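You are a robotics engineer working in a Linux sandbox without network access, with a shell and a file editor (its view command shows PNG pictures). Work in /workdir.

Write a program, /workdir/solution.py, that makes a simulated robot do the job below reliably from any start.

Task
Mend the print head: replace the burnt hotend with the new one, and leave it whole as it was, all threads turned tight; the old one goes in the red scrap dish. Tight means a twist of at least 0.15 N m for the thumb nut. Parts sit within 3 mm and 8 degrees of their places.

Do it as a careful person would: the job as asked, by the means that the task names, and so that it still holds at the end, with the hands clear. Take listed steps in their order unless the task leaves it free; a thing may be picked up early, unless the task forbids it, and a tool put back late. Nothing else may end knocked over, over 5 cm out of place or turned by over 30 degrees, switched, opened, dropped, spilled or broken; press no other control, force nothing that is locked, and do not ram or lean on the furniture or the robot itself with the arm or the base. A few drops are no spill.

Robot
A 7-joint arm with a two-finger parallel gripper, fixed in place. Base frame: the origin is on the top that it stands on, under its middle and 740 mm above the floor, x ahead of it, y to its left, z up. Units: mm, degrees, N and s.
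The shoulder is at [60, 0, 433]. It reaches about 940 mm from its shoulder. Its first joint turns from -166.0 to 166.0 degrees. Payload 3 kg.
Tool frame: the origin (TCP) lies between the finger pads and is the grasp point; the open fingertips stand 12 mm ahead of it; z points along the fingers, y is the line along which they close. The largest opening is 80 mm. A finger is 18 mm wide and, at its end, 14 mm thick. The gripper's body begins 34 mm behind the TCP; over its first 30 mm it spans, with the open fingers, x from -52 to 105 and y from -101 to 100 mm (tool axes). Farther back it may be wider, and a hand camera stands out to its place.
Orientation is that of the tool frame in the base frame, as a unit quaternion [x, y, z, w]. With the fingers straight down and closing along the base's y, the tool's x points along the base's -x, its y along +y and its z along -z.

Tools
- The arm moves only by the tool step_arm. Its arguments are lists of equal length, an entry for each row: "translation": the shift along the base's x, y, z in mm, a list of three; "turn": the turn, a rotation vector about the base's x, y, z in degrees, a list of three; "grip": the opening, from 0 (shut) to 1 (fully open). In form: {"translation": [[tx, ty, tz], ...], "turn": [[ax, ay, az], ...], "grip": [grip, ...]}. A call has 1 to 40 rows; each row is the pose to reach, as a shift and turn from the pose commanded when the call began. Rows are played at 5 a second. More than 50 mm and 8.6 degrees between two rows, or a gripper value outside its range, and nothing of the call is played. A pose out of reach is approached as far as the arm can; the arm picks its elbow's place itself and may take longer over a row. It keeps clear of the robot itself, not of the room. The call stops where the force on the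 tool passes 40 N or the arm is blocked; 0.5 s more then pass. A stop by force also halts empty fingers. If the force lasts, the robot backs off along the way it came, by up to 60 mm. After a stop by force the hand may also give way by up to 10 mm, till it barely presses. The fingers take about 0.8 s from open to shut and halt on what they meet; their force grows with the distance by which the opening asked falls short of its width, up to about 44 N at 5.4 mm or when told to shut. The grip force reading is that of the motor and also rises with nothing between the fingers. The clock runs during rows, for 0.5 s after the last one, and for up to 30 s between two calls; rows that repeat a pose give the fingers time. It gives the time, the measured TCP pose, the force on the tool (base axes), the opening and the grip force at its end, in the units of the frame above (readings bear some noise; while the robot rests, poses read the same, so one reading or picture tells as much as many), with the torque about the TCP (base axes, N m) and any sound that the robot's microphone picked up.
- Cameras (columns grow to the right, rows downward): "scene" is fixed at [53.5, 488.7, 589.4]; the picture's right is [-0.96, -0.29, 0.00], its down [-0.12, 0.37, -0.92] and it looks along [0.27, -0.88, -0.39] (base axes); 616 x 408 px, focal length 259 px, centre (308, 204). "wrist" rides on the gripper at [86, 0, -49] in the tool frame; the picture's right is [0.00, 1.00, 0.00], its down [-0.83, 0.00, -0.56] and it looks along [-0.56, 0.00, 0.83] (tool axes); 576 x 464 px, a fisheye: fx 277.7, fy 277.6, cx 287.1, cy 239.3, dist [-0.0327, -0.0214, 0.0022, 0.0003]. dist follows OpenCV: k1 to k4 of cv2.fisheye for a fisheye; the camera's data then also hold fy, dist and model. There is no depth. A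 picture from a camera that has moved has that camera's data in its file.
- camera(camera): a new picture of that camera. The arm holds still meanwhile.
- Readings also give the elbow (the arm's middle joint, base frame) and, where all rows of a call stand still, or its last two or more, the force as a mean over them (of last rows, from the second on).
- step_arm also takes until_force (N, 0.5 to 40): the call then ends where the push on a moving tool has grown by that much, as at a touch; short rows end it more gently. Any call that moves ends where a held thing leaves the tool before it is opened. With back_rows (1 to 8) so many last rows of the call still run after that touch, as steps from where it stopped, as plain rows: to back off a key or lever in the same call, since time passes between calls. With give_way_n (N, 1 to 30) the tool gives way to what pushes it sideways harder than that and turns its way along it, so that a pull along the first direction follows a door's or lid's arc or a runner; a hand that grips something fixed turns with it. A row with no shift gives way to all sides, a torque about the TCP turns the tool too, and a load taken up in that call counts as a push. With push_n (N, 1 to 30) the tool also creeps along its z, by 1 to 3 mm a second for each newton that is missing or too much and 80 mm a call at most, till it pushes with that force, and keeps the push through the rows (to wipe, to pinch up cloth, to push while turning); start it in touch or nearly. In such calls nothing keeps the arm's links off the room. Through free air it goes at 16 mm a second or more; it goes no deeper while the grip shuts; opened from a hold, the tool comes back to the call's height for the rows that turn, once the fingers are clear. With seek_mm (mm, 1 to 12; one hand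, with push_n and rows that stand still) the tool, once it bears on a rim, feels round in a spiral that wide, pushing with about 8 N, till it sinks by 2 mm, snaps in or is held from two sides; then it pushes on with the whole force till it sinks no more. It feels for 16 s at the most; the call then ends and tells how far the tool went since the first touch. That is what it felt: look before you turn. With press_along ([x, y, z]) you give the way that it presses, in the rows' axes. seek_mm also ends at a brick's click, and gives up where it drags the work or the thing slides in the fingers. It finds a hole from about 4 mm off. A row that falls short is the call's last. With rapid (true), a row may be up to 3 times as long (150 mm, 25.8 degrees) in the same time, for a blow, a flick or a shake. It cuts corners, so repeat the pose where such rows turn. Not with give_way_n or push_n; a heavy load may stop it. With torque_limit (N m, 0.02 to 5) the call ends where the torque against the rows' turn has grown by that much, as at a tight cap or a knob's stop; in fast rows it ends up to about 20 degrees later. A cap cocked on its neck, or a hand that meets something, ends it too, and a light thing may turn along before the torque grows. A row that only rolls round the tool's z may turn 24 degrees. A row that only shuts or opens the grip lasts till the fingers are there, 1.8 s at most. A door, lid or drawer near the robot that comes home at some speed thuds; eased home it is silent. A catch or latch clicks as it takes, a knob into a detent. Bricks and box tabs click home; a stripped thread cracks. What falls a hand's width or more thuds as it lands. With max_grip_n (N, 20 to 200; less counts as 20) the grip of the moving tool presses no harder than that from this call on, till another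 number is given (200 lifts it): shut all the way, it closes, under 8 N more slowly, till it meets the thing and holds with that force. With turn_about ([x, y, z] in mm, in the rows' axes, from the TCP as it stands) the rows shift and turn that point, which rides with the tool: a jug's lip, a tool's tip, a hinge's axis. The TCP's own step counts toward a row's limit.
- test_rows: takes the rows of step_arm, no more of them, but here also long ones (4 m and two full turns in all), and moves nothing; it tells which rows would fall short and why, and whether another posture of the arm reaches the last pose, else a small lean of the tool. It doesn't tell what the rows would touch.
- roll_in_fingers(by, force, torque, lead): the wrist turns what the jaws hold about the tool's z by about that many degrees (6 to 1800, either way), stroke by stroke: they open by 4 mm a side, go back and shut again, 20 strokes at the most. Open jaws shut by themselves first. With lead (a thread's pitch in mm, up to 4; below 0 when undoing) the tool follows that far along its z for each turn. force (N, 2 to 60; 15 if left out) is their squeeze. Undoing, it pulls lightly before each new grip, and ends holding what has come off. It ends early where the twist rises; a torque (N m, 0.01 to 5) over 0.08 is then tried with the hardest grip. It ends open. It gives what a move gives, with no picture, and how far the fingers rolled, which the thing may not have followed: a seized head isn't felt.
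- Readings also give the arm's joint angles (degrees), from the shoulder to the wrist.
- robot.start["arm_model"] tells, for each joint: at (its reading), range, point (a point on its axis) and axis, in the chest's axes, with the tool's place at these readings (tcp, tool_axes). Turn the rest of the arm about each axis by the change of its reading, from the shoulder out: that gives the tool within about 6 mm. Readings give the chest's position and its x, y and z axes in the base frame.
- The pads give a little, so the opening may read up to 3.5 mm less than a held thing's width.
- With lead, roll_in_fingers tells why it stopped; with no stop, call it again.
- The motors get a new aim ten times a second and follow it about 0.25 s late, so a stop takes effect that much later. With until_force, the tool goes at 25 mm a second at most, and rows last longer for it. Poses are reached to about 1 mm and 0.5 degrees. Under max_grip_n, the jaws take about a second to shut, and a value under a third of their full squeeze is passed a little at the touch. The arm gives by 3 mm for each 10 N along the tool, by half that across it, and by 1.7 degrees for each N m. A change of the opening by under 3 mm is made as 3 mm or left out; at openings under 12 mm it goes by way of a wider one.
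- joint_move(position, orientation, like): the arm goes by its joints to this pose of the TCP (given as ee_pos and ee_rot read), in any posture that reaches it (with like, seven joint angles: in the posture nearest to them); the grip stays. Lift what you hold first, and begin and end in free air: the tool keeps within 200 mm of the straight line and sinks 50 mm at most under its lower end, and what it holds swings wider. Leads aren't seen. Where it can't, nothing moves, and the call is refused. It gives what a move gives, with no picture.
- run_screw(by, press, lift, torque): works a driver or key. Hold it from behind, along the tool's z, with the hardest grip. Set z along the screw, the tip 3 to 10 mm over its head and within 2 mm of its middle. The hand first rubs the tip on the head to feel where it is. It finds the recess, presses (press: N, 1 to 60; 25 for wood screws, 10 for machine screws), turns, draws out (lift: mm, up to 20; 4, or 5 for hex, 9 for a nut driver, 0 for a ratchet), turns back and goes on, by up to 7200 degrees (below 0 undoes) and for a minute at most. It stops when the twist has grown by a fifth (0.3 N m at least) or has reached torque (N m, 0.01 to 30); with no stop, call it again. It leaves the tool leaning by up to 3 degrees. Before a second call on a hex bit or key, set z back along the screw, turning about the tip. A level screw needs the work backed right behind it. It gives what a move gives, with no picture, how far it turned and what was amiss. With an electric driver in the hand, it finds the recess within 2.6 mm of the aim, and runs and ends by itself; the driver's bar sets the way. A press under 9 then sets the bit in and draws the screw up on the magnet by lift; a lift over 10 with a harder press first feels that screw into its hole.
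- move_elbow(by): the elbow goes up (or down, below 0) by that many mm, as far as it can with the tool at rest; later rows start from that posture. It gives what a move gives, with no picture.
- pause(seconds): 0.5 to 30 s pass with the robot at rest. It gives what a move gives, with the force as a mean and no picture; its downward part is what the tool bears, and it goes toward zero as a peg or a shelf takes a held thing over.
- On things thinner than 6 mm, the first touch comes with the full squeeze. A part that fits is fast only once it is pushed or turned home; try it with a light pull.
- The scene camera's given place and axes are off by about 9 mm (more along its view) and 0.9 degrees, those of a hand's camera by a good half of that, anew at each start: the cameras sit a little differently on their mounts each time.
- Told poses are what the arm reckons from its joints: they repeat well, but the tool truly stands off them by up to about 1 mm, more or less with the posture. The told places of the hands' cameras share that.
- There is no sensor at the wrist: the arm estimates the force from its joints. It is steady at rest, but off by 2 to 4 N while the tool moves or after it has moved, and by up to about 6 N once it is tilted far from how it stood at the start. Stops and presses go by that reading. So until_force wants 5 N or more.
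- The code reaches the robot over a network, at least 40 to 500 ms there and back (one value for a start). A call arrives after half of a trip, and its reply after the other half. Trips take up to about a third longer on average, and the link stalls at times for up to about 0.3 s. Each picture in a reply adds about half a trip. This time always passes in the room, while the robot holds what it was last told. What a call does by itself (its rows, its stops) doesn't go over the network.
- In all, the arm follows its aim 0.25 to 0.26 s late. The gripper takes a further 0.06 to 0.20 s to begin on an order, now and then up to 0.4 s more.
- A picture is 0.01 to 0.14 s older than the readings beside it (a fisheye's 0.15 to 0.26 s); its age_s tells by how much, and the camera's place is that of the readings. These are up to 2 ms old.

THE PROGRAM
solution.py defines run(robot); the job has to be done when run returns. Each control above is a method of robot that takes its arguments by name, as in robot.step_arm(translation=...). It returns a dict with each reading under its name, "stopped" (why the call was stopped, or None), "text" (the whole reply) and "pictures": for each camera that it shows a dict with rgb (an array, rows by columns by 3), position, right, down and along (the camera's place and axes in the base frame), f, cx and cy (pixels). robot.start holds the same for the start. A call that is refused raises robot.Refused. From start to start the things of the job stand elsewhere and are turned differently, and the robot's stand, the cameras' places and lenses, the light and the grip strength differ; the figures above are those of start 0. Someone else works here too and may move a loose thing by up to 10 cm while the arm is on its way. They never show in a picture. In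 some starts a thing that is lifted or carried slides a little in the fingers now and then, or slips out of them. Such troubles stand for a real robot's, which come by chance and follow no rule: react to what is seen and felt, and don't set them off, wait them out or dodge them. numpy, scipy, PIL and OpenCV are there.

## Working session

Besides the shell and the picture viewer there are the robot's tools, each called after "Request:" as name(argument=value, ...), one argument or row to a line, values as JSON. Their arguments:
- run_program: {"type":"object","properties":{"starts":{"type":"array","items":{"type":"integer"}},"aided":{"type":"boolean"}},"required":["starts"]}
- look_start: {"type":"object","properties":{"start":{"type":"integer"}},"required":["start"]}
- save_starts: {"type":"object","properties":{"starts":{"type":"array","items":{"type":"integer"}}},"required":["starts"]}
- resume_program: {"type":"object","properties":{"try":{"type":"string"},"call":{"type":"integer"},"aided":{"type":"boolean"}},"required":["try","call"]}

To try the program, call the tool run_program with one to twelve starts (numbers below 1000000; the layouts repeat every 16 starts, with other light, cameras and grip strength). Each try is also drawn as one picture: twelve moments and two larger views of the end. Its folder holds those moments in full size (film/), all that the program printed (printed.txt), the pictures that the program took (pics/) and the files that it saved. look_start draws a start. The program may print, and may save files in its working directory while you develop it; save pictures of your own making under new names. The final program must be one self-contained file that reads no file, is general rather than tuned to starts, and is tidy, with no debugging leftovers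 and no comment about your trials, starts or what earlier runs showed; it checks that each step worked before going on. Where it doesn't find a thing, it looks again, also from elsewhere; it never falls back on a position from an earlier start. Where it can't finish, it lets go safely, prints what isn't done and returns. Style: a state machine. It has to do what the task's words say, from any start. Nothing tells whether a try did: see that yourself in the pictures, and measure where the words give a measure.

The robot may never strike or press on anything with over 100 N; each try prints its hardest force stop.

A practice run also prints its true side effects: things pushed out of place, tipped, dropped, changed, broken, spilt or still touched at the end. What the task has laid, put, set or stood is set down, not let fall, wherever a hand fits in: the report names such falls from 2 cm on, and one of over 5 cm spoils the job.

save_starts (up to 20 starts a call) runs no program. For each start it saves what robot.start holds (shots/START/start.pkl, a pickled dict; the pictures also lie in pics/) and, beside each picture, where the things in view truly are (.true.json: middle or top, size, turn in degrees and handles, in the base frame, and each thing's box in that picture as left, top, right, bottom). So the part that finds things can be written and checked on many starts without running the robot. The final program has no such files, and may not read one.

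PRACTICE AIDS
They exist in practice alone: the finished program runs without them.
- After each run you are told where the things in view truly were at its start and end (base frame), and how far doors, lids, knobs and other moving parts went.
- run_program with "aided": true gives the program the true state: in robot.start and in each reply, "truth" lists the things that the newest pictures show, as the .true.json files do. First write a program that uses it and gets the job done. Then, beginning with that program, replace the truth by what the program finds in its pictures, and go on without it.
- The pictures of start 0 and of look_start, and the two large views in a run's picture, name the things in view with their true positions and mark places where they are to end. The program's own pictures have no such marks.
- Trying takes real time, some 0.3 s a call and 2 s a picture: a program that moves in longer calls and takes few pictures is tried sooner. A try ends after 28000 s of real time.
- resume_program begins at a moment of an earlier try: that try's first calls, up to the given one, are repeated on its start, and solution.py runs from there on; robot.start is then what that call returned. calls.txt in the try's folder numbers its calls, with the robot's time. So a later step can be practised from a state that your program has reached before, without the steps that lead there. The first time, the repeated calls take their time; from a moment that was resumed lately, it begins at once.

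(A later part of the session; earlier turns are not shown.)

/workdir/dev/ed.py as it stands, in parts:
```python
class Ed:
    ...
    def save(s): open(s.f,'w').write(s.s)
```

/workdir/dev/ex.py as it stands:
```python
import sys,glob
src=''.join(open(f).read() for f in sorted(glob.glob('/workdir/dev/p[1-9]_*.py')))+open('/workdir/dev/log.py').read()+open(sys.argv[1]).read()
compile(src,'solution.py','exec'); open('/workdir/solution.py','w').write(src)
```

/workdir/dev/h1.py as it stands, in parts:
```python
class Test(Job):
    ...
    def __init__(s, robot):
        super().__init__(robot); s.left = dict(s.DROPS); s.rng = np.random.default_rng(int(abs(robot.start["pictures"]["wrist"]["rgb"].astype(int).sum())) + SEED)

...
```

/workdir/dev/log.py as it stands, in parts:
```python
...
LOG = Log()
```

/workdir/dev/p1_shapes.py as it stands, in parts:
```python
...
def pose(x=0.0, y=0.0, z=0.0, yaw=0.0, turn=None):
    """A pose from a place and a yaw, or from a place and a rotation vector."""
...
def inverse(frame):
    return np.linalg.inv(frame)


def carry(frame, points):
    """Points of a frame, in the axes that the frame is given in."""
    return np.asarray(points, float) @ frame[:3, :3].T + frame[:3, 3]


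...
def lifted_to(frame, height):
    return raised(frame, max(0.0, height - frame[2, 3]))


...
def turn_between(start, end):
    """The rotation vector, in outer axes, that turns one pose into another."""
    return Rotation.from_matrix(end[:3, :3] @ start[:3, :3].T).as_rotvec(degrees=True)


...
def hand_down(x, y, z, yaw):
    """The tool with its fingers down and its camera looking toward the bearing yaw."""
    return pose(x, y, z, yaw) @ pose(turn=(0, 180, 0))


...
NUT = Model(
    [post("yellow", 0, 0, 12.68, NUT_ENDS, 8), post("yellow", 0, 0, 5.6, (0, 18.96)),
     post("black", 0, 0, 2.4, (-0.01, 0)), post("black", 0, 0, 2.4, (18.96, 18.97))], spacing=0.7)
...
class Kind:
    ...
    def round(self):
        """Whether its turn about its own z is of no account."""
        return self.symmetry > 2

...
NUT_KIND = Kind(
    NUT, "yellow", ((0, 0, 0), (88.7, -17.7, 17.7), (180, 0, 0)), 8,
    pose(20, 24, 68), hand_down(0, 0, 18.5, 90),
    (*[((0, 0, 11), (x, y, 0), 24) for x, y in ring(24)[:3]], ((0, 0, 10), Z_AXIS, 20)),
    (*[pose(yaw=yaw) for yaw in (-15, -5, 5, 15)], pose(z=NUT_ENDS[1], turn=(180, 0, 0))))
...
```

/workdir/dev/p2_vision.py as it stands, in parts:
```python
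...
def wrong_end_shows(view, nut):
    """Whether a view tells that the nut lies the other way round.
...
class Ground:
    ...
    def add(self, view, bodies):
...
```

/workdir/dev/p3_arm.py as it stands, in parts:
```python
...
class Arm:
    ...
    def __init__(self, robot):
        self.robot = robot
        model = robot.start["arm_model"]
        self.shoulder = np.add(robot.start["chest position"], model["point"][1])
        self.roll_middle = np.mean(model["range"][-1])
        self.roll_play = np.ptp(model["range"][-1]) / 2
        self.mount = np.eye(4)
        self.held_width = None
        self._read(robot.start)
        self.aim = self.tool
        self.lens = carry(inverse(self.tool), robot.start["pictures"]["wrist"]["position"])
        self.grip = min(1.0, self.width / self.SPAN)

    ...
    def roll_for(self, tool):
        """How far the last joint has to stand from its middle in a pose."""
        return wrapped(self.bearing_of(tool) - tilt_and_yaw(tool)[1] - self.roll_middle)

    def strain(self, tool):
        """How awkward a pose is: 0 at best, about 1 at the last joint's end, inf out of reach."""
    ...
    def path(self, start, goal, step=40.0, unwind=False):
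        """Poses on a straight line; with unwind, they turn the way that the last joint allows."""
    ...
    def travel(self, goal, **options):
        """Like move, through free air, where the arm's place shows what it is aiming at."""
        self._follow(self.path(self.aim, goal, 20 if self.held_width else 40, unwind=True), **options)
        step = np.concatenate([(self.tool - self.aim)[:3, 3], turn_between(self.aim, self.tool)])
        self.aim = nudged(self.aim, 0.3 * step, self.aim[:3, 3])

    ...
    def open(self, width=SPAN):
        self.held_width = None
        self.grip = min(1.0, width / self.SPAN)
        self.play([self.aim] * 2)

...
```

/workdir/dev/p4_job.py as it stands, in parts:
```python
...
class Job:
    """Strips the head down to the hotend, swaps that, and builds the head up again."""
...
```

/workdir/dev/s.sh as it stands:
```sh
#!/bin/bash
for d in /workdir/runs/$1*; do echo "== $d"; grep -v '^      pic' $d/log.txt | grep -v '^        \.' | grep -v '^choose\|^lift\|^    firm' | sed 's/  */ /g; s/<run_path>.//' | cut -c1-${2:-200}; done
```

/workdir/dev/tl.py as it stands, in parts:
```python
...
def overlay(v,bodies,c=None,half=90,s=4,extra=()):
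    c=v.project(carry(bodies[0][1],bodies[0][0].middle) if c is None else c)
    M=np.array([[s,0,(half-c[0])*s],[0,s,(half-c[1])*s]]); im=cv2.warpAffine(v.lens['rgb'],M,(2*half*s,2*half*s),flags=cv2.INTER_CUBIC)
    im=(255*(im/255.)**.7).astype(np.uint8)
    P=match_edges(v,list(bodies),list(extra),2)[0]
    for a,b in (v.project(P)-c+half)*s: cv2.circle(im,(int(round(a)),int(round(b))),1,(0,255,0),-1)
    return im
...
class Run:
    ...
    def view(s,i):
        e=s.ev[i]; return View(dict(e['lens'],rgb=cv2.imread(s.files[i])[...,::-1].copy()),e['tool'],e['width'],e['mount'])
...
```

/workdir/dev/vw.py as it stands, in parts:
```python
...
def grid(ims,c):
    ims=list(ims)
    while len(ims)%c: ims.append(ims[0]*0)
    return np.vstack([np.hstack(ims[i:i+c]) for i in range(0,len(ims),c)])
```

Request:
run_program(
  starts=[10,6,4,13],
  aided=true,
)

```text
start 10: the program ran to its end; ended at 1651 s after 643 calls; force stops 0; side effects: none; picture: runs/030_start10/film.png
truly, at the start (base frame, mm): new hotend middle [59.0, 417.0, 11.0], turned 114.0 degrees; hotend clamp middle [128.0, 508.0, 67.0], turned 45.0 degrees; thumb nut middle [143.0, 522.0, 78.0], turned 45.0 degrees; fan duct middle [149.0, 487.0, 55.0], turned 45.0 degrees; burnt hotend middle [145.0, 491.0, 50.0], turned 45.0 degrees; red scrap dish inside top [267.0, 583.0, 4.0], turned 59.0 degrees; leaflet middle [-54.0, 608.0, 133.0], turned 48.0 degrees
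truly, at the end (base frame, mm): new hotend middle [146.0, 491.0, 50.0], turned 45.0 degrees; hotend clamp middle [128.0, 509.0, 67.0], turned -135.0 degrees; thumb nut middle [185.0, 306.0, 12.0], turned -135.0 degrees; fan duct middle [259.0, 378.0, 21.0], turned 30.0 degrees; burnt hotend middle [225.0, 559.0, 15.0], turned 13.0 degrees; red scrap dish inside top [264.0, 582.0, 4.0], turned 57.0 degrees; red scrap dish middle [264.0, 582.0, 14.0], turned 57.0 degrees; leaflet middle [-54.0, 608.0, 133.0], turned 48.0 degrees
burnt hotend, discard: it has slipped out of the fingers (test)
burnt hotend, shove: it was hemmed in, and has been pushed
burnt hotend, shove: the fingers have no room to get at it
burnt hotend, shove: the fingers have no room to get at it
burnt hotend, shove: the fingers have no room to get at it
burnt hotend, shove: the fingers have no room to get at it
burnt hotend, shove: the fingers have no room to get at it
new hotend, insert: it has slipped out of the fingers (test)
new hotend, insert: it has to be taken anew
clamp, insert: it has slipped out of the fingers (test)
clamp, insert: it has to be taken anew
thumb nut, pick_up: the arm has fallen short
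thumb nut, pick_up: the arm has fallen short
thumb nut, pick_up: the fingers have shut to 0.0 mm instead of 24 mm
thumb nut, recover: the arm has fallen short
thumb nut, pick_up: the fingers have shut to 0.0 mm instead of 24 mm
thumb nut, recover: the arm has fallen short
thumb nut, pick_up: the fingers have shut to 0.0 mm instead of 24 mm
thumb nut, recover: the arm has fallen short
thumb nut, pick_up: the fingers have shut to 0.0 mm instead of 24 mm
thumb nut, recover: the arm has fallen short
thumb nut, insert: it has to be taken anew
thumb nut, insert: it has slipped out of the fingers (test)
thumb nut, insert: it has to be taken anew
thumb nut, insert: it has to be taken anew
thumb nut, insert: it has to be taken anew
thumb nut, park: there is no bare place for it
thumb nut, park: there is no bare place for it
thumb nut, park: there is no bare place for it
thumb nut, insert: it has to be taken anew
thumb nut, insert: it has to be taken anew
thumb nut, park: it has not come down where it should
thumb nut, recover: the arm has fallen short
thumb nut, recover: the arm has fallen short
Not done: the thumb nut is not seen in its place.
Not done: the fan duct is on the table.

start 6: the program ran to its end; ended at 1559 s after 561 calls; force stops 0; side effects: none; picture: runs/030_start6/film.png
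truly, at the start (base frame, mm): new hotend middle [78.0, 475.0, 11.0], turned -159.0 degrees; hotend clamp middle [129.0, 578.0, 67.0], turned 45.0 degrees; thumb nut middle [143.0, 593.0, 78.0], turned 45.0 degrees; fan duct middle [149.0, 558.0, 55.0], turned 45.0 degrees; burnt hotend middle [146.0, 561.0, 50.0], turned 45.0 degrees; red scrap dish inside top [256.0, 642.0, 4.0], turned 62.0 degrees; red scrap dish middle [256.0, 642.0, 14.0], turned 62.0 degrees
truly, at the end (base frame, mm): new hotend middle [145.0, 562.0, 50.0], turned 45.0 degrees; hotend clamp middle [187.0, 376.0, 9.0], turned -105.0 degrees; thumb nut middle [390.0, 508.0, 12.0], turned -171.0 degrees; fan duct middle [258.0, 449.0, 21.0], turned 29.0 degrees; burnt hotend middle [255.0, 646.0, 15.0], turned -147.0 degrees; red scrap dish inside top [256.0, 643.0, 4.0], turned 62.0 degrees; red scrap dish middle [256.0, 643.0, 14.0], turned 62.0 degrees
thumb nut, park: it has slipped out of the fingers
burnt hotend, discard: it has slipped out of the fingers (test)
new hotend, insert: it has to be taken anew
new hotend, insert: it has to be taken anew
new hotend, insert: it has slipped out of the fingers (test)
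new hotend, shove: it was hemmed in, and has been pushed
new hotend, insert: it has to be taken anew
new hotend, park: the arm has fallen short
new hotend, park: it has not come down where it should
new hotend, recover: the arm has fallen short
new hotend, recover: the arm has fallen short
new hotend, insert: it has to be taken anew
new hotend, insert: it has to be taken anew
new hotend, insert: it has to be taken anew
new hotend, insert: its neck does not find the rib
clamp, insert: it has slipped out of the fingers (test)
clamp, shove: it was hemmed in, and has been pushed
clamp, insert: it has to be taken anew
clamp, insert: it has to be taken anew
clamp, pick_up: the arm has fallen short
clamp, pick_up: the arm has fallen short
clamp, pick_up: the arm has fallen short
clamp, pick_up: the arm has fallen short
clamp, pick_up: the arm has fallen short
clamp, pick_up: the arm has fallen short
clamp, pick_up: the arm has fallen short
clamp, pick_up: the arm has fallen short
Not done: the clamp is on the table.
Not done: the thumb nut is on the table.
Not done: the fan duct is on the table.

start 4: the program ran to its end; ended at 930 s after 280 calls; force stops 0; side effects: none; picture: runs/030_start4/film.png
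truly, at the start (base frame, mm): new hotend middle [166.0, 705.0, 11.0], turned -66.0 degrees; hotend clamp middle [199.0, 649.0, 67.0], turned 45.0 degrees; thumb nut middle [213.0, 663.0, 78.0], turned 45.0 degrees; fan duct middle [220.0, 629.0, 55.0], turned 45.0 degrees; burnt hotend middle [216.0, 632.0, 50.0], turned 45.0 degrees; red scrap dish inside top [348.0, 731.0, 4.0], turned 56.0 degrees
truly, at the end (base frame, mm): new hotend middle [98.0, 731.0, 11.0], turned -52.0 degrees; thumb nut middle [260.0, 448.0, 10.0], turned 149.0 degrees; fan duct middle [329.0, 519.0, 21.0], turned 31.0 degrees; burnt hotend middle [349.0, 730.0, 15.0], turned 120.0 degrees; red scrap dish inside top [348.0, 731.0, 4.0], turned 56.0 degrees; leaflet middle [-38.0, 758.0, 133.0], turned 40.0 degrees; red scrap dish middle [348.0, 731.0, 14.0], turned 56.0 degrees
burnt hotend, discard: it has slipped out of the fingers (test)
new hotend, lift: it has slipped out of the fingers
new hotend, shove: the fingers have no room to get at it
new hotend, shove: the fingers have no room to get at it
new hotend, shove: the fingers have no room to get at it
new hotend, shove: the fingers have no room to get at it
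new hotend, shove: the fingers have no room to get at it
new hotend, shove: the fingers have no room to get at it
new hotend, shove: the fingers have no room to get at it
new hotend, shove: the fingers have no room to get at it
new hotend, shove: the fingers have no room to get at it
new hotend, shove: the fingers have no room to get at it
new hotend, shove: the fingers have no room to get at it
Not done: the new hotend is not seen in its place.
Not done: the clamp is on the table.
Not done: the thumb nut is on the table.
Not done: the fan duct is on the table.

start 13: the program ran to its end; ended at 1291 s after 371 calls; force stops 0; side effects: ph burnt was dropped, not set down; picture: runs/030_start13/film.png
truly, at the start (base frame, mm): new hotend middle [148.0, 611.0, 11.0], turned -123.0 degrees; hotend clamp middle [235.0, 614.0, 67.0], turned 45.0 degrees; thumb nut middle [249.0, 628.0, 78.0], turned 45.0 degrees; fan duct middle [255.0, 593.0, 55.0], turned 45.0 degrees; burnt hotend middle [251.0, 597.0, 50.0], turned 45.0 degrees; red scrap dish inside top [330.0, 750.0, 4.0], turned 74.0 degrees
truly, at the end (base frame, mm): new hotend middle [296.0, 294.0, 11.0], turned -75.0 degrees; hotend clamp middle [293.0, 415.0, 9.0], turned 60.0 degrees; thumb nut middle [436.0, 555.0, 10.0], turned 136.0 degrees; fan duct middle [365.0, 484.0, 21.0], turned 30.0 degrees; burnt hotend middle [355.0, 718.0, 15.0], turned 145.0 degrees; red scrap dish inside top [333.0, 749.0, 4.0], turned 76.0 degrees
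burnt hotend, discard: it has slipped out of the fingers (test)
burnt hotend, shove: the fingers have no room to get at it
burnt hotend, shove: the fingers have no room to get at it
burnt hotend, shove: the fingers have no room to get at it
burnt hotend, shove: the fingers have no room to get at it
burnt hotend, shove: the fingers have no room to get at it
burnt hotend, shove: the fingers have no room to get at it
new hotend, insert: it has to be taken anew
new hotend, insert: it has slipped out of the fingers (test)
new hotend, insert: it has to be taken anew
new hotend, park: there is no room to put it down
new hotend, park: there is no room to put it down
new hotend, park: there is no room to put it down
new hotend, park: there is no room to put it down
new hotend, park: there is no room to put it down
new hotend, park: there is no room to put it down
new hotend, park: there is no room to put it down
new hotend, park: there is no room to put it down
new hotend, park: there is no room to put it down
new hotend, park: there is no room to put it down
Not done: the new hotend is not seen in its place.
Not done: the clamp is on the table.
Not done: the thumb nut is on the table.
Not done: the fan duct is on the table.
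```

```bash
cd /workdir/runs; grep -n -B4 -A1 "fallen short" 030_start10/log.txt | sed 's/  */ /g' | cut -c1-230 | head -60; sed -n '/^ *40[0-9]\b/p' 030_start10/calls.txt | head -3
```

```text
751- sight thumb nut [-160.24 -171.52 -0.29 0.01 0. -31.24] 0.75 0.93 
752- . 341 963.5 [-160.7 -171.8 130.7] yaw 67 J3 -4.0 J7 9.0 F [-0.4 0.9 -1.3] w 80.0 
753- . 342 965.3 [-160.5 -171.4 130.7] yaw -256 J3 1.1 J7 -22.1 F [-0.7 1.5 -1.1] w 80.0 
754- . 343 966.5 [-160.1 -171.3 116.7] yaw -256 J3 -8.1 J7 -5.7 F [-0.1 1.6 1.5] w 80.0 
755:TROUBLE <run_path>.Trouble: the arm has fallen short
756-recover thumb nut call 343 t 966.5
--
764- reviewed fan duct 0.16 TABLE
765- sight thumb nut [-160.74 -171.21 -0.15 0.01 0. -32.15] 0.8 0.88 
766- . 348 973.6 [-161.2 -171.4 130. ] yaw -257 J3 -4.3 J7 -21.1 F [-0.6 1.5 -0.8] w 80.0 
767- . 349 974.7 [-160.2 -171.7 117.1] yaw -257 J3 -16.7 J7 -5.7 F [ 0.1 1.2 -0.5] w 80.0 
768:TROUBLE <run_path>.Trouble: the arm has fallen short
769-recover thumb nut call 349 t 974.7
--
789-TROUBLE <run_path>.Trouble: the fingers have shut to 0.0 mm instead of 24 mm
790-recover thumb nut call 360 t 995.2
791- . 361 996.4 [-160.1 -171.5 63.4] yaw 60 J3 -32.6 J7 11.7 F [-1.3 0.9 -0.6] w 12.0 
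792- . 362 998.0 [-159.8 -172.3 93.1] yaw 60 J3 -32.7 J7 12.3 F [-0.3 0.7 -1.1] w 12.0 
793:TROUBLE <run_path>.Trouble: the arm has fallen short
794-recover thumb nut call 362 t 998.0
--
826-TROUBLE <run_path>.Trouble: the fingers have shut to 0.0 mm instead of 24 mm
827-recover thumb nut call 380 t 1039.1
828- . 381 1040.7 [-160.5 -171.5 59. ] yaw -168 J3 16.6 J7 -72.6 F [-0.4 1.7 0.3] w 12.0 
829- . 382 1042.3 [-160.8 -171.3 89. ] yaw -168 J3 14.0 J7 -80.6 F [-0.7 1.3 -1.8] w 12.0 
830:TROUBLE <run_path>.Trouble: the arm has fallen short
831-recover thumb nut call 382 t 1042.3
--
858-TROUBLE <run_path>.Trouble: the fingers have shut to 0.0 mm instead of 24 mm
859-recover thumb nut call 399 t 1080.3
860- . 400 1081.6 [-160.6 -171.3 58.1] yaw -195 J3 11.0 J7 -40.1 F [-1.1 1.8 0.1] w 12.0 
861- . 401 1083.2 [-160.7 -171.1 87.8] yaw -195 J3 5.1 J7 -47.6 F [-1.2 0. -1.4] w 12.0 
862:TROUBLE <run_path>.Trouble: the arm has fallen short
863-recover thumb nut call 401 t 1083.2
--
895-TROUBLE <run_path>.Trouble: the fingers have shut to 0.0 mm instead of 24 mm
896-recover thumb nut call 417 t 1125.0
897- . 418 1126.2 [-158. -161.7 38.3] yaw 75 J3 -13.8 J7 0.5 F [-1. 0. -0.5] w 12.0 
898- . 419 1127.8 [-154.8 -151.2 66. ] yaw 75 J3 -9.8 J7 -2.8 F [-1. -0.1 -1.9] w 12.0 
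899:TROUBLE <run_path>.Trouble: the arm has fallen short
900-recover thumb nut call 419 t 1127.8
--
1363- . 637 1640.4 [-100.5 -160.3 48.4] yaw 0 J3 -9.8 J7 32.3 F [-1.4 0.2 0.4] w 20.0 
1364-TROUBLE <run_path>.Trouble: it has not come down where it should
1365-recover thumb nut call 637 t 1640.4
1366- . 638 1642.4 [-102.7 -160. 67.8] yaw 0 J3 -10.3 J7 31.8 F [-2.2 0.2 -0.9] w 20.0 
1367:TROUBLE <run_path>.Trouble: the arm has fallen short
1368-recover thumb nut call 638 t 1642.4
1369- . 639 1644.2 [-102.2 -160. 51.4] yaw 0 J3 -9.6 J7 32.0 F [-1.7 0.3 1.4] w 20.0 
1370- . 640 1645.5 [-102.2 -160.1 51.4] yaw 0 J3 -9.6 J7 32.0 F [-1.8 0.3 1.5] w 32.0 
1371- . 641 1646.9 [-106.3 -159.8 80.7] yaw 0 J3 -10.6 J7 31.2 F [-1.6 0.4 -1.4] w 32.0 
1372:TROUBLE <run_path>.Trouble: the arm has fallen short
1373-give_up thumb nut call 641 t 1646.9
400 1081.6 s step_arm
401 1083.2 s step_arm
402 1084.6 s step_arm
```

```bash
cd /workdir/runs; grep -n -B4 "fallen short" 030_start6/log.txt | sed 's/  */ /g' | cut -c1-200 | head -36; cd ../dev; ./s.sh 030_start4 150 | sed -n '/pick_up new/,$p' | head -30
```

```text
589- reviewed thumb nut 0.17 TABLE
590- sight fan duct [ 0.58 -158.89 -0.25 0. 0. -15.45] 0.56 0.66 
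591- reviewed fan duct 0.18 TABLE
592- . 246 819.6 [ -54.3 -240.5 64.2] yaw 0 J3 -13.0 J7 23.6 F [-0.7 -1.9 -2.6] w 67.2 
593:TROUBLE <run_path>.Trouble: the arm has fallen short
--
606- . 253 834.0 [ -54.4 -240.5 54.1] yaw 0 J3 -11.8 J7 22.5 F [-0.2 -1.5 -1.7] w 67.2 
607-TROUBLE <run_path>.Trouble: it has not come down where it should
608-recover new hotend call 253 t 834.0
609- . 254 836.1 [ -61. -240.4 71.9] yaw 0 J3 -12.3 J7 21.9 F [-0.8 -1.1 -3.4] w 67.2 
610:TROUBLE <run_path>.Trouble: the arm has fallen short
611-recover new hotend call 254 t 836.1
612- . 255 837.6 [ -61. -240.3 62. ] yaw 0 J3 -15.8 J7 27.1 F [-1.2 -0.7 -2.9] w 67.2 
613- . 256 838.9 [ -61. -240.4 62. ] yaw 0 J3 -15.8 J7 27.1 F [-1.1 -0.7 -2.5] w 79.2 
614- . 257 840.6 [ -71.7 -240.5 90.1] yaw 0 J3 -16.9 J7 25.8 F [-0.2 -0.4 -1.5] w 79.2 
615:TROUBLE <run_path>.Trouble: the arm has fallen short
--
1150- reviewed fan duct 0.16 TABLE
1151- sight clamp [ -98.92 -158.62 17.59 168.47 46.07 -22.18] 0.78 0.86 
1152- . 516 1477.7 [-118.8 -170.2 130.2] yaw 31 J3 -7.5 J7 3.6 F [-1.1 -0.1 0.1] w 79.6 
1153- . 517 1478.9 [-117.5 -170.3 115.7] yaw 31 J3 5.2 J7 -7.1 F [-0.9 -0.8 0. ] w 79.6 
1154:TROUBLE <run_path>.Trouble: the arm has fallen short
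--
1163- reviewed fan duct 0.16 TABLE
1164- sight clamp [ -99.02 -158.47 17.57 44.39 -159.39 5.84] 0.78 0.87 
1165- . 522 1488.5 [-118.4 -169.8 130.2] yaw 31 J3 6.2 J7 -7.0 F [-1.2 0.4 -1.8] w 79.6 
1166- . 523 1489.8 [-118. -170. 115.4] yaw 31 J3 5.9 J7 -7.5 F [-1.1 0. -1.1] w 79.6 
1167:TROUBLE <run_path>.Trouble: the arm has fallen short
--
1176- reviewed fan duct 0.16 TABLE
1177- sight clamp [ -99.18 -158.74 17.58 168.47 46.06 -22.18] 0.78 0.87 
1178- . 528 1499.4 [-118.6 -169.3 130. ] yaw 31 J3 6.0 J7 -6.8 F [-2.2 0.8 -0.5] w 79.6 
1179- . 529 1500.7 [-117.3 -169.8 114.8] yaw 31 J3 5.6 J7 -7.3 F [-2.1 0.3 -0.2] w 79.6 
1180:TROUBLE <run_path>.Trouble: the arm has fallen short
--
1189- reviewed fan duct 0.17 TABLE
pick_up new hotend call 126 t 423.9
 sight thumb nut [-102.1 -161.23 -0. 0. -0. 8.99] 0.0 0.0 UNSURE
 reviewed thumb nut 0.0 TABLE
 sight fan duct [ -0.12 -160.01 -0.01 0. -0. -14.45] 0.0 0.0 UNSURE
 reviewed fan duct 0.0 TABLE
 sight new hotend [ 16.11 86.55 -0.3 0. 0.01 -110.71] 0.58 0.87 
 sight scrap dish [161.33 -23.29 0.01 0.01 -0. 11.19] 0.5 0.88 
 reviewed scrap dish 0.01 TABLE
 sight thumb nut [-102.1 -161.23 -0. 0. -0. 8.99] 0.0 0.0 UNSURE
 reviewed thumb nut 0.0 TABLE
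 sight fan duct [ -0.12 -160.01 -0.01 0. -0. -14.45] 0.0 0.0 UNSURE
 reviewed fan duct 0.0 TABLE
 sight new hotend [ 15.86 86.02 -0.24 0. 0.01 -110.87] 0.48 0.78 
 gripped new hotend [-0.31 0.11 0.3 -0.01 0.09 -0.42] 67.2 [ 1.1 -0.9 -1. ]
TROUBLE Trouble: it has slipped out of the fingers
recover new hotend call 138 t 454.4
 dropped at [ 17.61 90.53 40.01 0.44 0.24 -111.22]
locate new hotend call 140 t 456.9
 sight scrap dish [161.27 -22.45 -0.02 0.01 0. 11.13] 0.4 0.93 
 reviewed scrap dish 0.01 TABLE
 sight fan duct [ -0.12 -160.01 -0.01 0. -0. -14.45] 0.0 0.0 UNSURE
 reviewed fan duct 0.0 TABLE
 sight scrap dish [162. -23.16 0.01 0.01 -0. 10.93] 0.52 0.91 
 reviewed scrap dish 0.09 TABLE
 sight fan duct [ -2.21 -160.14 -0.01 0. 0. -17.89] 0.76 0.72 
 reviewed fan duct 0.0 TABLE
 sight new hotend [-13.35 164.31 8.71 66.15 59.06 -78.84] 0.72 0.83 | askew [-13.39 164.34 8.58 65.96 58.9 -78.91] 0.72 0.83 
pick_up new hotend call 145 t 464.0
 sight fan duct [ -2.21 -160.14 -0.01 0. 0. -17.89] 0.0 0.0 UNSURE
 reviewed fan duct 0.0 TABLE
```

```bash
cd /workdir/dev; cat > x1.py <<'E'

def run(robot):
    j=Job(robot); LOG.job=j; arm=j.arm
    print(robot.start["arm_model"]["range"], robot.start["arm_model"]["point"])
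    arm.travel(pose(*arm.shoulder[:2],0,60)@hand_down(420,0,200,0))
    shown=set()
    for r in (220,270,320,370,420,500):
        row=''
        for az,tilt in ((0,0),(0,25),(0,45),(90,25),(90,45),(180,25),(180,45),(270,45)):
            cell=''
            for yaw in (0,90,180,270):
                g=pose(*arm.shoulder[:2],0,60)@pose(r,0,20)@pose(turn=pose(yaw=az)[:3,1]*-tilt)@hand_down(0,0,0,yaw)
                if abs(arm.roll_for(g))>150: cell+=' '; continue
                up=lifted_to(g,130); P=arm.path(arm.aim,up,unwind=True); P=P[3::4]+[up,g]
                st=arm.aim
                try: t=robot.test_rows(translation=[(p[:3,3]-st[:3,3]).tolist() for p in P],turn=[turn_between(st,p).tolist() for p in P],grip=[1]*len(P))
                except robot.Refused as e: t={'text':'REF '+str(e)}
                import re
                key=re.sub(r'[-\d.]+','#',t['text'])[:150]
                if key not in shown and len(shown)<7: shown.add(key); print(r,az,tilt,yaw,{k:v for k,v in t.items() if k!='pictures'})
                cell+=('s' if 'short' in t['text'] and 'no row' not in t['text'].lower() else '.') if arm.strain(g)<9 else ('S' if 'short' in t['text'] and 'no row' not in t['text'].lower() else 'o')
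            row+=cell+'|'
        print(r,row)
E
python ex.py x1.py
```

```text
(no output)
```

Request:
run_program(
  starts=[10],
  aided=true,
)

```text
start 10: the program ran to its end; ended at 27 s after 193 calls; force stops 0; side effects: none; picture: runs/031_start10/film.png
truly, at the start (base frame, mm): new hotend middle [59.0, 417.0, 11.0], turned 114.0 degrees; hotend clamp middle [128.0, 508.0, 67.0], turned 45.0 degrees; thumb nut middle [143.0, 522.0, 78.0], turned 45.0 degrees; fan duct middle [149.0, 487.0, 55.0], turned 45.0 degrees; burnt hotend middle [145.0, 491.0, 50.0], turned 45.0 degrees; red scrap dish inside top [267.0, 583.0, 4.0], turned 59.0 degrees; leaflet middle [-54.0, 608.0, 133.0], turned 48.0 degrees
truly, at the end (base frame, mm): new hotend middle [59.0, 417.0, 11.0], turned 114.0 degrees; hotend clamp middle [128.0, 508.0, 67.0], turned 45.0 degrees; thumb nut middle [143.0, 522.0, 78.0], turned 45.0 degrees; fan duct middle [149.0, 487.0, 55.0], turned 45.0 degrees; burnt hotend middle [145.0, 491.0, 50.0], turned 45.0 degrees; red scrap dish inside top [267.0, 583.0, 4.0], turned 59.0 degrees; red scrap dish middle [267.0, 583.0, 14.0], turned 59.0 degrees; leaflet middle [-54.0, 608.0, 133.0], turned 48.0 degrees; stepper motor middle [511.0, 663.0, 31.0], turned 35.0 degrees
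: 'red scrap dish inside', 'top': [267.0, 583.0, 4.0], 'size': [126.0, 96.0], 'yaw': 59.0}, {'name': 'red scrap dish', 'centre': [267.0, 583.0, 14.0], 'size': [140.0, 110.0, 28.0], 'yaw': 59.0, 'tilt': 0, 'foot_top_z': [0.0, 28.0]}, {'name': 'leaflet', 'centre': [-54.0, 608.0, 133.0], 'size': [420.0, 193.0, 265.0], 'yaw': 48.0, 'tilt': 0, 'foot_top_z': [0.0, 265.0]}, {'name': 'stepper motor', 'centre': [511.0, 663.0, 31.0], 'size': [42.0, 42.0, 62.0], 'yaw': 35.0, 'tilt': 0, 'foot_top_z': [0.0, 62.0]}]}
220 90 25 90 {'stopped': None, 'text': "would fall short: row 6 (row 6: the arm would meet the robot's body; short by 99.0 mm and 0.0 degrees; no clear posture reaches the last pose from here; it does with the tool turned by [-24.0, 14.0, 13.0] degrees about the base axes)", 'would fall short': "row 6 (row 6: the arm would meet the robot's body; short by 99.0 mm and 0.0 degrees; no clear posture reaches the last pose from here; it does with the tool turned by [-24.0, 14.0, 13.0] degrees about the base axes)", 'truth': [{'name': 'new hotend', 'centre': [59.0, 417.0, 11.0], 'size': [22.0, 68.0, 22.0], 'yaw': 114.0, 'tilt': 0, 'foot_top_z': [0.0, 22.0]}, {'name': 'hotend clamp', 'centre': [128.0, 508.0, 67.0], 'size': [56.0, 16.0, 17.0], 'yaw': 45.0, 'tilt': 0, 'foot_top_z': [58.0, 75.0]}, {'name': 'thumb nut', 'centre': [143.0, 522.0, 78.0], 'size': [24.0, 24.0, 20.0], 'yaw': 45.0, 'tilt': 0, 'foot_top_z': [68.0, 88.0]}, {'name': 'fan duct', 'centre': [149.0, 487.0, 55.0], 'size': [41.0, 30.0, 42.0], 'yaw': 45.0, 'tilt': 0, 'foot_top_z': [34.0, 76.0]}, {'name': 'burnt hotend', 'centre': [145.0, 491.0, 50.0], 'size': [22.0, 68.0, 22.0], 'yaw': 45.0, 'tilt': 0, 'foot_top_z': [39.0, 61.0]}, {'name': 'red scrap dish inside', 'top': [267.0, 583.0, 4.0], 'size': [126.0, 96.0], 'yaw':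 59.0}, {'name': 'red scrap dish', 'centre': [267.0, 583.0, 14.0], 'size': [140.0, 110.0, 28.0], 'yaw': 59.0, 'tilt': 0, 'foot_top_z': [0.0, 28.0]}, {'name': 'leaflet', 'centre': [-54.0, 608.0, 133.0], 'size': [420.0, 193.0, 265.0], 'yaw': 48.0, 'tilt': 0, 'foot_top_z': [0.0, 265.0]}, {'name': 'stepper motor', 'centre': [511.0, 663.0, 31.0], 'size': [42.0, 42.0, 62.0], 'yaw': 35.0, 'tilt': 0, 'foot_top_z': [0.0, 62.0]}]}
220 ssss|SSSS|SSSS|ssss|ssss|ssss|ssss|ssss|
270 ss.s|SSSS|SSSS|....|....|.s.s|....|ssss|
320 ....|SSoS|SSSS|....|....|....|....|ss.s|
370 ....|oooo|SSSS|....|....|....|....|...s|
420 ....|oooo|SSSS|....|....|....|....|...s|
500 ....|....|SSSS|....|....|....|....|....|
```

```bash
cd /workdir/dev; cut -c1-260 ../runs/031_start10/printed.txt | head -9; ./s.sh 030_start13 150 | grep -v 'reviewed\|0.0 0.0 UNSURE' | sed -n '/DROP new/,$p' | head -32;  ./s.sh 030_start10 150 | grep -v 'reviewed\|0.0 0.0 UNSURE\|sight \(scrap\|fan\)' | sed -n '/DROP thumb/,$p' | head -70
```

```text
[[-164.0, 164.0], [-99.0, 99.0], [-164.0, 164.0], [6.0, 174.0], [-164.0, 164.0], [-33.0, 179.0], [-209.0, 119.0]] [[60.0, 0.0, 0.0], [60.0, 0.0, 0.0], [47.2, 17.7, 315.3], [12.3, 92.2, 309.7], [-134.3, 409.3, 130.2], [-134.3, 409.3, 130.2], [-170.9, 489.3, 23.
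220 0 0 0 {'stopped': None, 'text': "would fall short: row 3 (row 3: the arm would meet the robot's body; short by 96.0 mm and 0.0 degrees; no clear posture reaches the last pose from here)", 'would fall short': "row 3 (row 3: the arm would meet the robot's bo
220 0 0 180 {'stopped': None, 'text': 'would fall short: row 6, 7 (row 6: joint 4, 7 at its end (1 is at the shoulder); short by 23.0 mm and 19.0 degrees; no clear posture reaches the last pose from here)', 'would fall short': 'row 6, 7 (row 6: joint 4, 7 at i
220 0 25 0 {'stopped': None, 'text': "would fall short: row 2, 3 (row 2: the arm would meet the robot's body; short by 47.0 mm and 5.0 degrees; no clear posture reaches the last pose from here)", 'would fall short': "row 2, 3 (row 2: the arm would meet the rob
220 0 25 90 {'stopped': None, 'text': "would fall short: row 4, 5, 6 (row 4: the arm would meet the robot's body; short by 22.0 mm and 10.0 degrees; no clear posture reaches the last pose from here)", 'would fall short': "row 4, 5, 6 (row 4: the arm would meet
220 0 25 180 {'stopped': None, 'text': 'would fall short: row 5, 6, 7, 8, 9 (row 5: joint 4, 6 at its end (1 is at the shoulder); short by 22.0 mm and 18.0 degrees; no clear posture reaches the last pose from here)', 'would fall short': 'row 5, 6, 7, 8, 9 (row
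220 0 45 90 {'stopped': None, 'text': "would fall short: row 4, 5, 6, 7 (row 4: the arm would meet the robot's body; short by 19.0 mm and 9.0 degrees; no clear posture reaches the last pose from here)", 'would fall short': "row 4, 5, 6, 7 (row 4: the arm would
220 90 25 90 {'stopped': None, 'text': "would fall short: row 6 (row 6: the arm would meet the robot's body; short by 99.0 mm and 0.0 degrees; no clear posture reaches the last pose from here; it does with the tool turned by [-24.0, 14.0, 13.0] degrees about t
220 ssss|SSSS|SSSS|ssss|ssss|ssss|ssss|ssss|
DROP new hotend at [ 3. -16. 130.] in
TROUBLE Trouble: it has slipped out of the fingers (test)
recover new hotend call 196 t 715.5
 dropped at [-0.34 0.47 40. 0.08 0.01 0.35]
locate new hotend call 198 t 718.5
 sight scrap dish [164.47 52.37 -0.17 0. 0.01 31.15] 0.31 0.95 
 sight scrap dish [165.75 51.29 0. 0. -0. 30.92] 0.41 0.97 
 sight fan duct [ 0.67 -158.4 -0.31 0. 0.01 -14.7 ] 0.72 0.49 
 sight new hotend [ 14.28 -18.29 60.58 -31.41 173.48 1.24] 0.63 0.87 askew won; lying NONE
pick_up new hotend call 203 t 726.3
 sight fan duct [ 0.23 -159.78 -0. 0. 0. -13.21] 0.84 0.8 
 sight new hotend [ 13.58 -18.79 60.61 -31.17 169.5 2.25] 0.72 0.9 askew won; lying NONE
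 sight new hotend NONE
 sight new hotend [ 13.43 -18.78 60.55 -31.16 169.52 2.26] 0.72 0.89 askew won; lying NONE
 sight fan duct [ 0.86 -159.16 -0.03 0.01 0. -13.94] 0.76 0.52 
 sight new hotend [ 13.42 -19.14 60.63 -30.84 169.52 2.37] 0.73 0.75 askew won; lying NONE
 gripped new hotend [-0.01 0. -0.1 0. 0. 0. ] 20.7 [ 0.1 -1.9 1.1]
insert new hotend call 222 t 779.1
TROUBLE Trouble: it has to be taken anew
recover new hotend call 222 t 779.1
park new hotend call 224 t 782.5
 held new hotend [ 0.44 0.36 -0.28 -0.19 -0.04 -0.29] vs usual [ -0.27 11.26 20.39 -0.24 179.56 -10.16] 0.57 0.51 
 sight thumb nut [ 97.95 -161.27 -0.09 0.01 0. 3.72] 0.79 0.94 
 sight fan duct [ -1.4 -160.59 -0.15 0.01 0. -15.28] 0.69 0.63 
 held new hotend [-0.13 -0.04 0.14 -0.07 -0.01 0.09] vs usual [ -0.13 11.2 20.26 -0.1 179.55 -10.05] 0.51 0.46 
 sight scrap dish [163.09 50.84 -0.01 0. 0. 28.51] 0.53 0.76 
 sight thumb nut [ 99.55 -159.81 -0.01 0. 0. -47.44] 0.88 0.92 
 held new hotend [ 0.3 0.23 0.1 -0.23 -0.08 -0.32] vs usual [ -0.43 11.42 20.13 -0.6 179.51 -9.68] 0.53 0.46 
 sight thumb nut [ 96.22 -162.01 0. 0.01 0. -27.34] 0.78 0.87 
 sight fan duct [ -2.66 -161.09 -0.25 0.01 0. -14.4 ] 0.63 0.78 
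 held new hotend [-0.44 -0.07 0. -0.23 -0.07 0.05] vs usual [ 0.01 11.35 20.14 -0.54 179.46 -9.31] 0.52 0.49 
 sight scrap dish [162.85 51.24 0. 0. -0. 30.95] 0.45 0.16 UNSURE
DROP thumb nut at [ 5. -106. 130.] out
TROUBLE Trouble: it has slipped out of the fingers (test)
recover thumb nut call 465 t 1229.2
 dropped at [ 5. -103.31 39.99 12.52 0.19 -4.74]
locate thumb nut call 467 t 1232.0
 sight thumb nut [ 11.46 -199.8 0.21 47.57 -160.32 -35.17] 0.45 0.78 askew won; lying NONE
pick_up thumb nut call 472 t 1239.0
 sight thumb nut [ 7.75 -194.15 18.98 -158.53 85.24 -0. ] 0.75 0.86 | askew [ 18.95 -193.36 2.33 -72.2 -138.1 -4.99] 0.38 0.84 
 sight thumb nut [ 7.25 -193.72 19.01 -83.35 -159.54 -0.02] 0.52 0.92 
 gripped thumb nut [-0.02 -0.11 -0.01 -0.46 0.03 0.07] 23.2 [0. 1.9 0.4]
insert thumb nut call 486 t 1277.7
TROUBLE Trouble: it has to be taken anew
recover thumb nut call 486 t 1277.7
park thumb nut call 488 t 1280.7
 held thumb nut [ 1.09 0.03 -0.31 -0.05 0.03 -0.02] vs usual [ 0.42 2.68 20.29 157.64 -20.85 4.39] 0.57 0.57 
 down [ -99.48 -150.85 19.83 116.2 -14.96 9.72]
pick_up thumb nut call 494 t 1297.4
 sight thumb nut [ -99.16 -158.37 11.77 -28.58 -111.99 -112.57] 0.62 0.94 
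 sight thumb nut [ -98.81 -158.35 11.67 -21.54 -114.61 -114.17] 0.6 0.87 
 gripped thumb nut [ 0.11 0.06 0.07 -0. -0. 0. ] 23.2 [-2.4 -0.2 0.9]
insert thumb nut call 507 t 1325.6
TROUBLE Trouble: it has to be taken anew
recover thumb nut call 507 t 1325.6
park thumb nut call 509 t 1328.4
 held thumb nut [ 1.7 0.43 -0.61 -0.21 0.21 9.93] vs usual [ 0.46 -2.54 2.28 -47.89 -1.94 -4.85] 0.61 0.83 
 down [ 101.65 -163.92 3.63 -26.98 -0.87 -5.15]
pick_up thumb nut call 515 t 1345.0
 sight thumb nut [ 103.25 -163.47 18.89 -167.23 66.57 0. ] 0.85 0.91 
 sight thumb nut [ 103.23 -163.56 18.87 -179.91 -5.44 -0. ] 0.65 0.89 
 gripped thumb nut [ 0.06 0.08 -1.1 0.11 0.15 0.08] 23.2 [-2.1 0.2 0.8]
insert thumb nut call 528 t 1372.4
TROUBLE Trouble: it has to be taken anew
recover thumb nut call 528 t 1372.4
park thumb nut call 530 t 1375.5
 held thumb nut [ 0.32 0.49 24.4 175.01 1.66 -0.21] vs usual [ 0.31 11.2 -1.14 30.03 0.39 -1.22] 0.6 0.86 
 held thumb nut [ 0.47 -2.5 23.47 -174.09 0.17 0.65] vs usual [ 0.75 -2.72 17.93 -144.05 1.61 1.01] 0.67 0.95 
 held thumb nut [ -0.31 0.17 23.9 174.14 0.38 -1.06] vs usual [ 0.28 11.18 -1.51 30.07 0.24 -1.65] 0.59 0.86 
 held thumb nut [ 0.65 -1.42 23.96 -174.18 -0.24 0.88] vs usual [ 0.81 -2.07 18.51 -144.09 1.78 0.89] 0.65 0.96 
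 held thumb nut [ -0.33 0.98 23.83 174.23 0.01 -0.87] vs usual [ 0.36 11.12 -1.36 30.12 0.2 -1.51] 0.6 0.86 
 held thumb nut [ 0.34 -2.05 23.32 -174.21 -0.29 0.93] vs usual [ 0.56 -2.36 17.78 -144.07 1.53 0.87] 0.69 0.95 
 held thumb nut [ -0.09 0.18 23.78 174.35 0.12 -0.72] vs usual [ 0.36 11.45 -1.58 30.26 0.3 -1.36] 0.58 0.86 
 held thumb nut [ 0.36 -2.08 23.32 -174.57 0.16 0.86] vs usual [ 0.64 -2.1 17.5 -144.29 1.74 1.06] 0.67 0.95 
TROUBLE Trouble: there is no bare place for it
recover thumb nut call 546 t 1418.0
park thumb nut call 548 t 1422.6
 held thumb nut [ 0.24 0.35 23.36 174.33 -0.25 -0.85] vs usual [ 0.73 11.24 -1.67 30.03 0.28 -1.3 ] 0.58 0.87 
 held thumb nut [ -0.04 -2.3 23.66 -174.27 -0.11 0.66] vs usual [ 0.61 -2.59 17.66 -144.23 1.47 0.82] 0.68 0.95 
 held thumb nut [ 0.04 -0.07 23.84 174.4 -0.37 -0.84] vs usual [ 0.55 11.4 -1.64 30.16 0.07 -1.03] 0.59 0.86 
 held thumb nut [ 0.01 -2.35 23.9 -174.25 -0.11 0.67] vs usual [ 0.44 -2.65 17.84 -144.08 1.11 0.57] 0.68 0.95 
 held thumb nut [ 0.17 -0.07 24.06 174.24 0.01 -0.53] vs usual [ 0.55 11.52 -1.61 30.15 0.15 -0.94] 0.58 0.87 
 held thumb nut [ 0.06 -2.3 23.61 -174.18 -0.17 0.44] vs usual [ 0.53 -2.33 17.65 -144.02 0.99 0.46] 0.67 0.95 
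 held thumb nut [ -0.75 1.49 18.14 -179.91 -0.03 -0.01] vs usual [-0.27 7.13 2.11 36.07 0.36 -0.78] 0.3 0.68 
 held thumb nut [ 0.59 -1.83 19.14 179.99 0.04 -0.21] vs usual [ 0.32 -5.63 16.49 -143.93 0.93 0.63] 0.53 0.95 
TROUBLE Trouble: there is no bare place for it
recover thumb nut call 564 t 1466.0
park thumb nut call 566 t 1471.3
 held thumb nut [ -0.23 -0.6 24.98 176.59 -4.19 0.29] vs usual [ 0. 9.56 -3.34 32.7 -0.17 1.98] 0.58 0.83 
 held thumb nut [ 0.42 0.65 22.03 179.75 -0.88 0.24] vs usual [ 0.55 -1.78 15.56 -147.53 -1.85 -0.22] 0.66 0.96 
 held thumb nut [ 0.17 0.84 23.48 174.79 3.01 -0.96] vs usual [ 0.65 10.11 -4.71 27.28 -0.28 -0.71] 0.55 0.86 
 held thumb nut [ -0.11 -2.17 23.69 -174.71 -0.68 1.13] vs usual [ 0.33 -2.68 15.34 -147.42 0.1 0.42] 0.66 0.95 
 held thumb nut [ 0.1 0.09 23.85 174.92 0.86 -0.78] vs usual [ 0.32 10.09 -4.8 27.49 -0.02 -0.75] 0.58 0.65 
 held thumb nut [ 0.23 -2.09 23.6 -174.89 -0.74 0.9 ] vs usual [ 0.44 -2.66 15.17 -147.4 0.18 0.54] 0.67 0.95 
 held thumb nut [ 0.23 1.43 22.03 -174.42 1.32 -1.49] vs usual [ 0.53 8.01 -4.17 38.18 1.11 0.97] 0.5 0.64 
 held thumb nut [ -0.56 2.89 19.53 171.67 -1.22 2.1 ] vs usual [ 0.4 -1.81 12.98 -150.14 0.27 -0.04] 0.71 0.96 
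TROUBLE Trouble: there is no bare place for it
recover thumb nut call 582 t 1514.9
park thumb nut call 584 t 1519.9
 held thumb nut [-0.21 -0. 0.43 0.06 0.2 0.14] vs usual [ 0.19 -1.59 12.61 -150.08 0.52 -0.26] 0.69 0.72 
 down [ 94.88 -164.47 20.72 -120.76 50.15 -23.9 ]
pick_up thumb nut call 590 t 1535.5
```

```bash
cd /workdir/dev; cat > /tmp/a.py <<'E'
exec(open('/workdir/dev/tl.py').read())
r=Run('030_start10'); ims=[]
for i,e in enumerate(r.ev[:-1]):
    if 466<e['call']<540:
        n=r.ev[i+1]; v=r.view(i); f=e['tool']@n['hold'] if e['hold'] is not None and n['hold'] is not None else e['tool']@e['hold'] if e['hold'] is not None else n['things']['thumb nut'][0] if n['hold'] is None else e['things']['thumb nut'][0]
        eye=carry(inverse(f),v.eye); d=np.linalg.norm(eye)
        print(i,e['call'],e['state'],'eye in nut',eye.round(),wrong_end_shows(v,f),wrong_end_shows(v,f@NUT_KIND.lookalikes[-1]))
        half=int(277*22/d); im=overlay(v,[(NUT,f)],half=half,s=max(1,300//(2*half)+1)); ims.append(cv2.resize(im,(300,300),interpolation=cv2.INTER_AREA))
save('a',grid(ims[:15],5))
E
python /tmp/a.py && echo ok
```

```text
91 470 locate eye in nut [-10. -38. 146.] True False
92 472 locate eye in nut [ 192.   -7. -102.] False False
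93 475 pick_up eye in nut [  15.  -66. -155.] False True
94 478 pick_up eye in nut [-86. -81. -54.] False False
95 490 park eye in nut [30. 95. -8.] False False
96 498 pick_up eye in nut [ -86. -138.  -68.] False False
97 501 pick_up eye in nut [ -65. -120.   13.] False False
98 511 park eye in nut [ 31. -97. -23.] False False
99 519 pick_up eye in nut [ -16.   63. -155.] False True
100 522 pick_up eye in nut [ -20.   25. -123.] False True
101 532 park eye in nut [  5. -53. 105.] False True
102 534 park eye in nut [  4.  42. -86.] False True
103 536 park eye in nut [  5. -53. 105.] False True
104 538 park eye in nut [  4.  42. -86.] False True
ok
```

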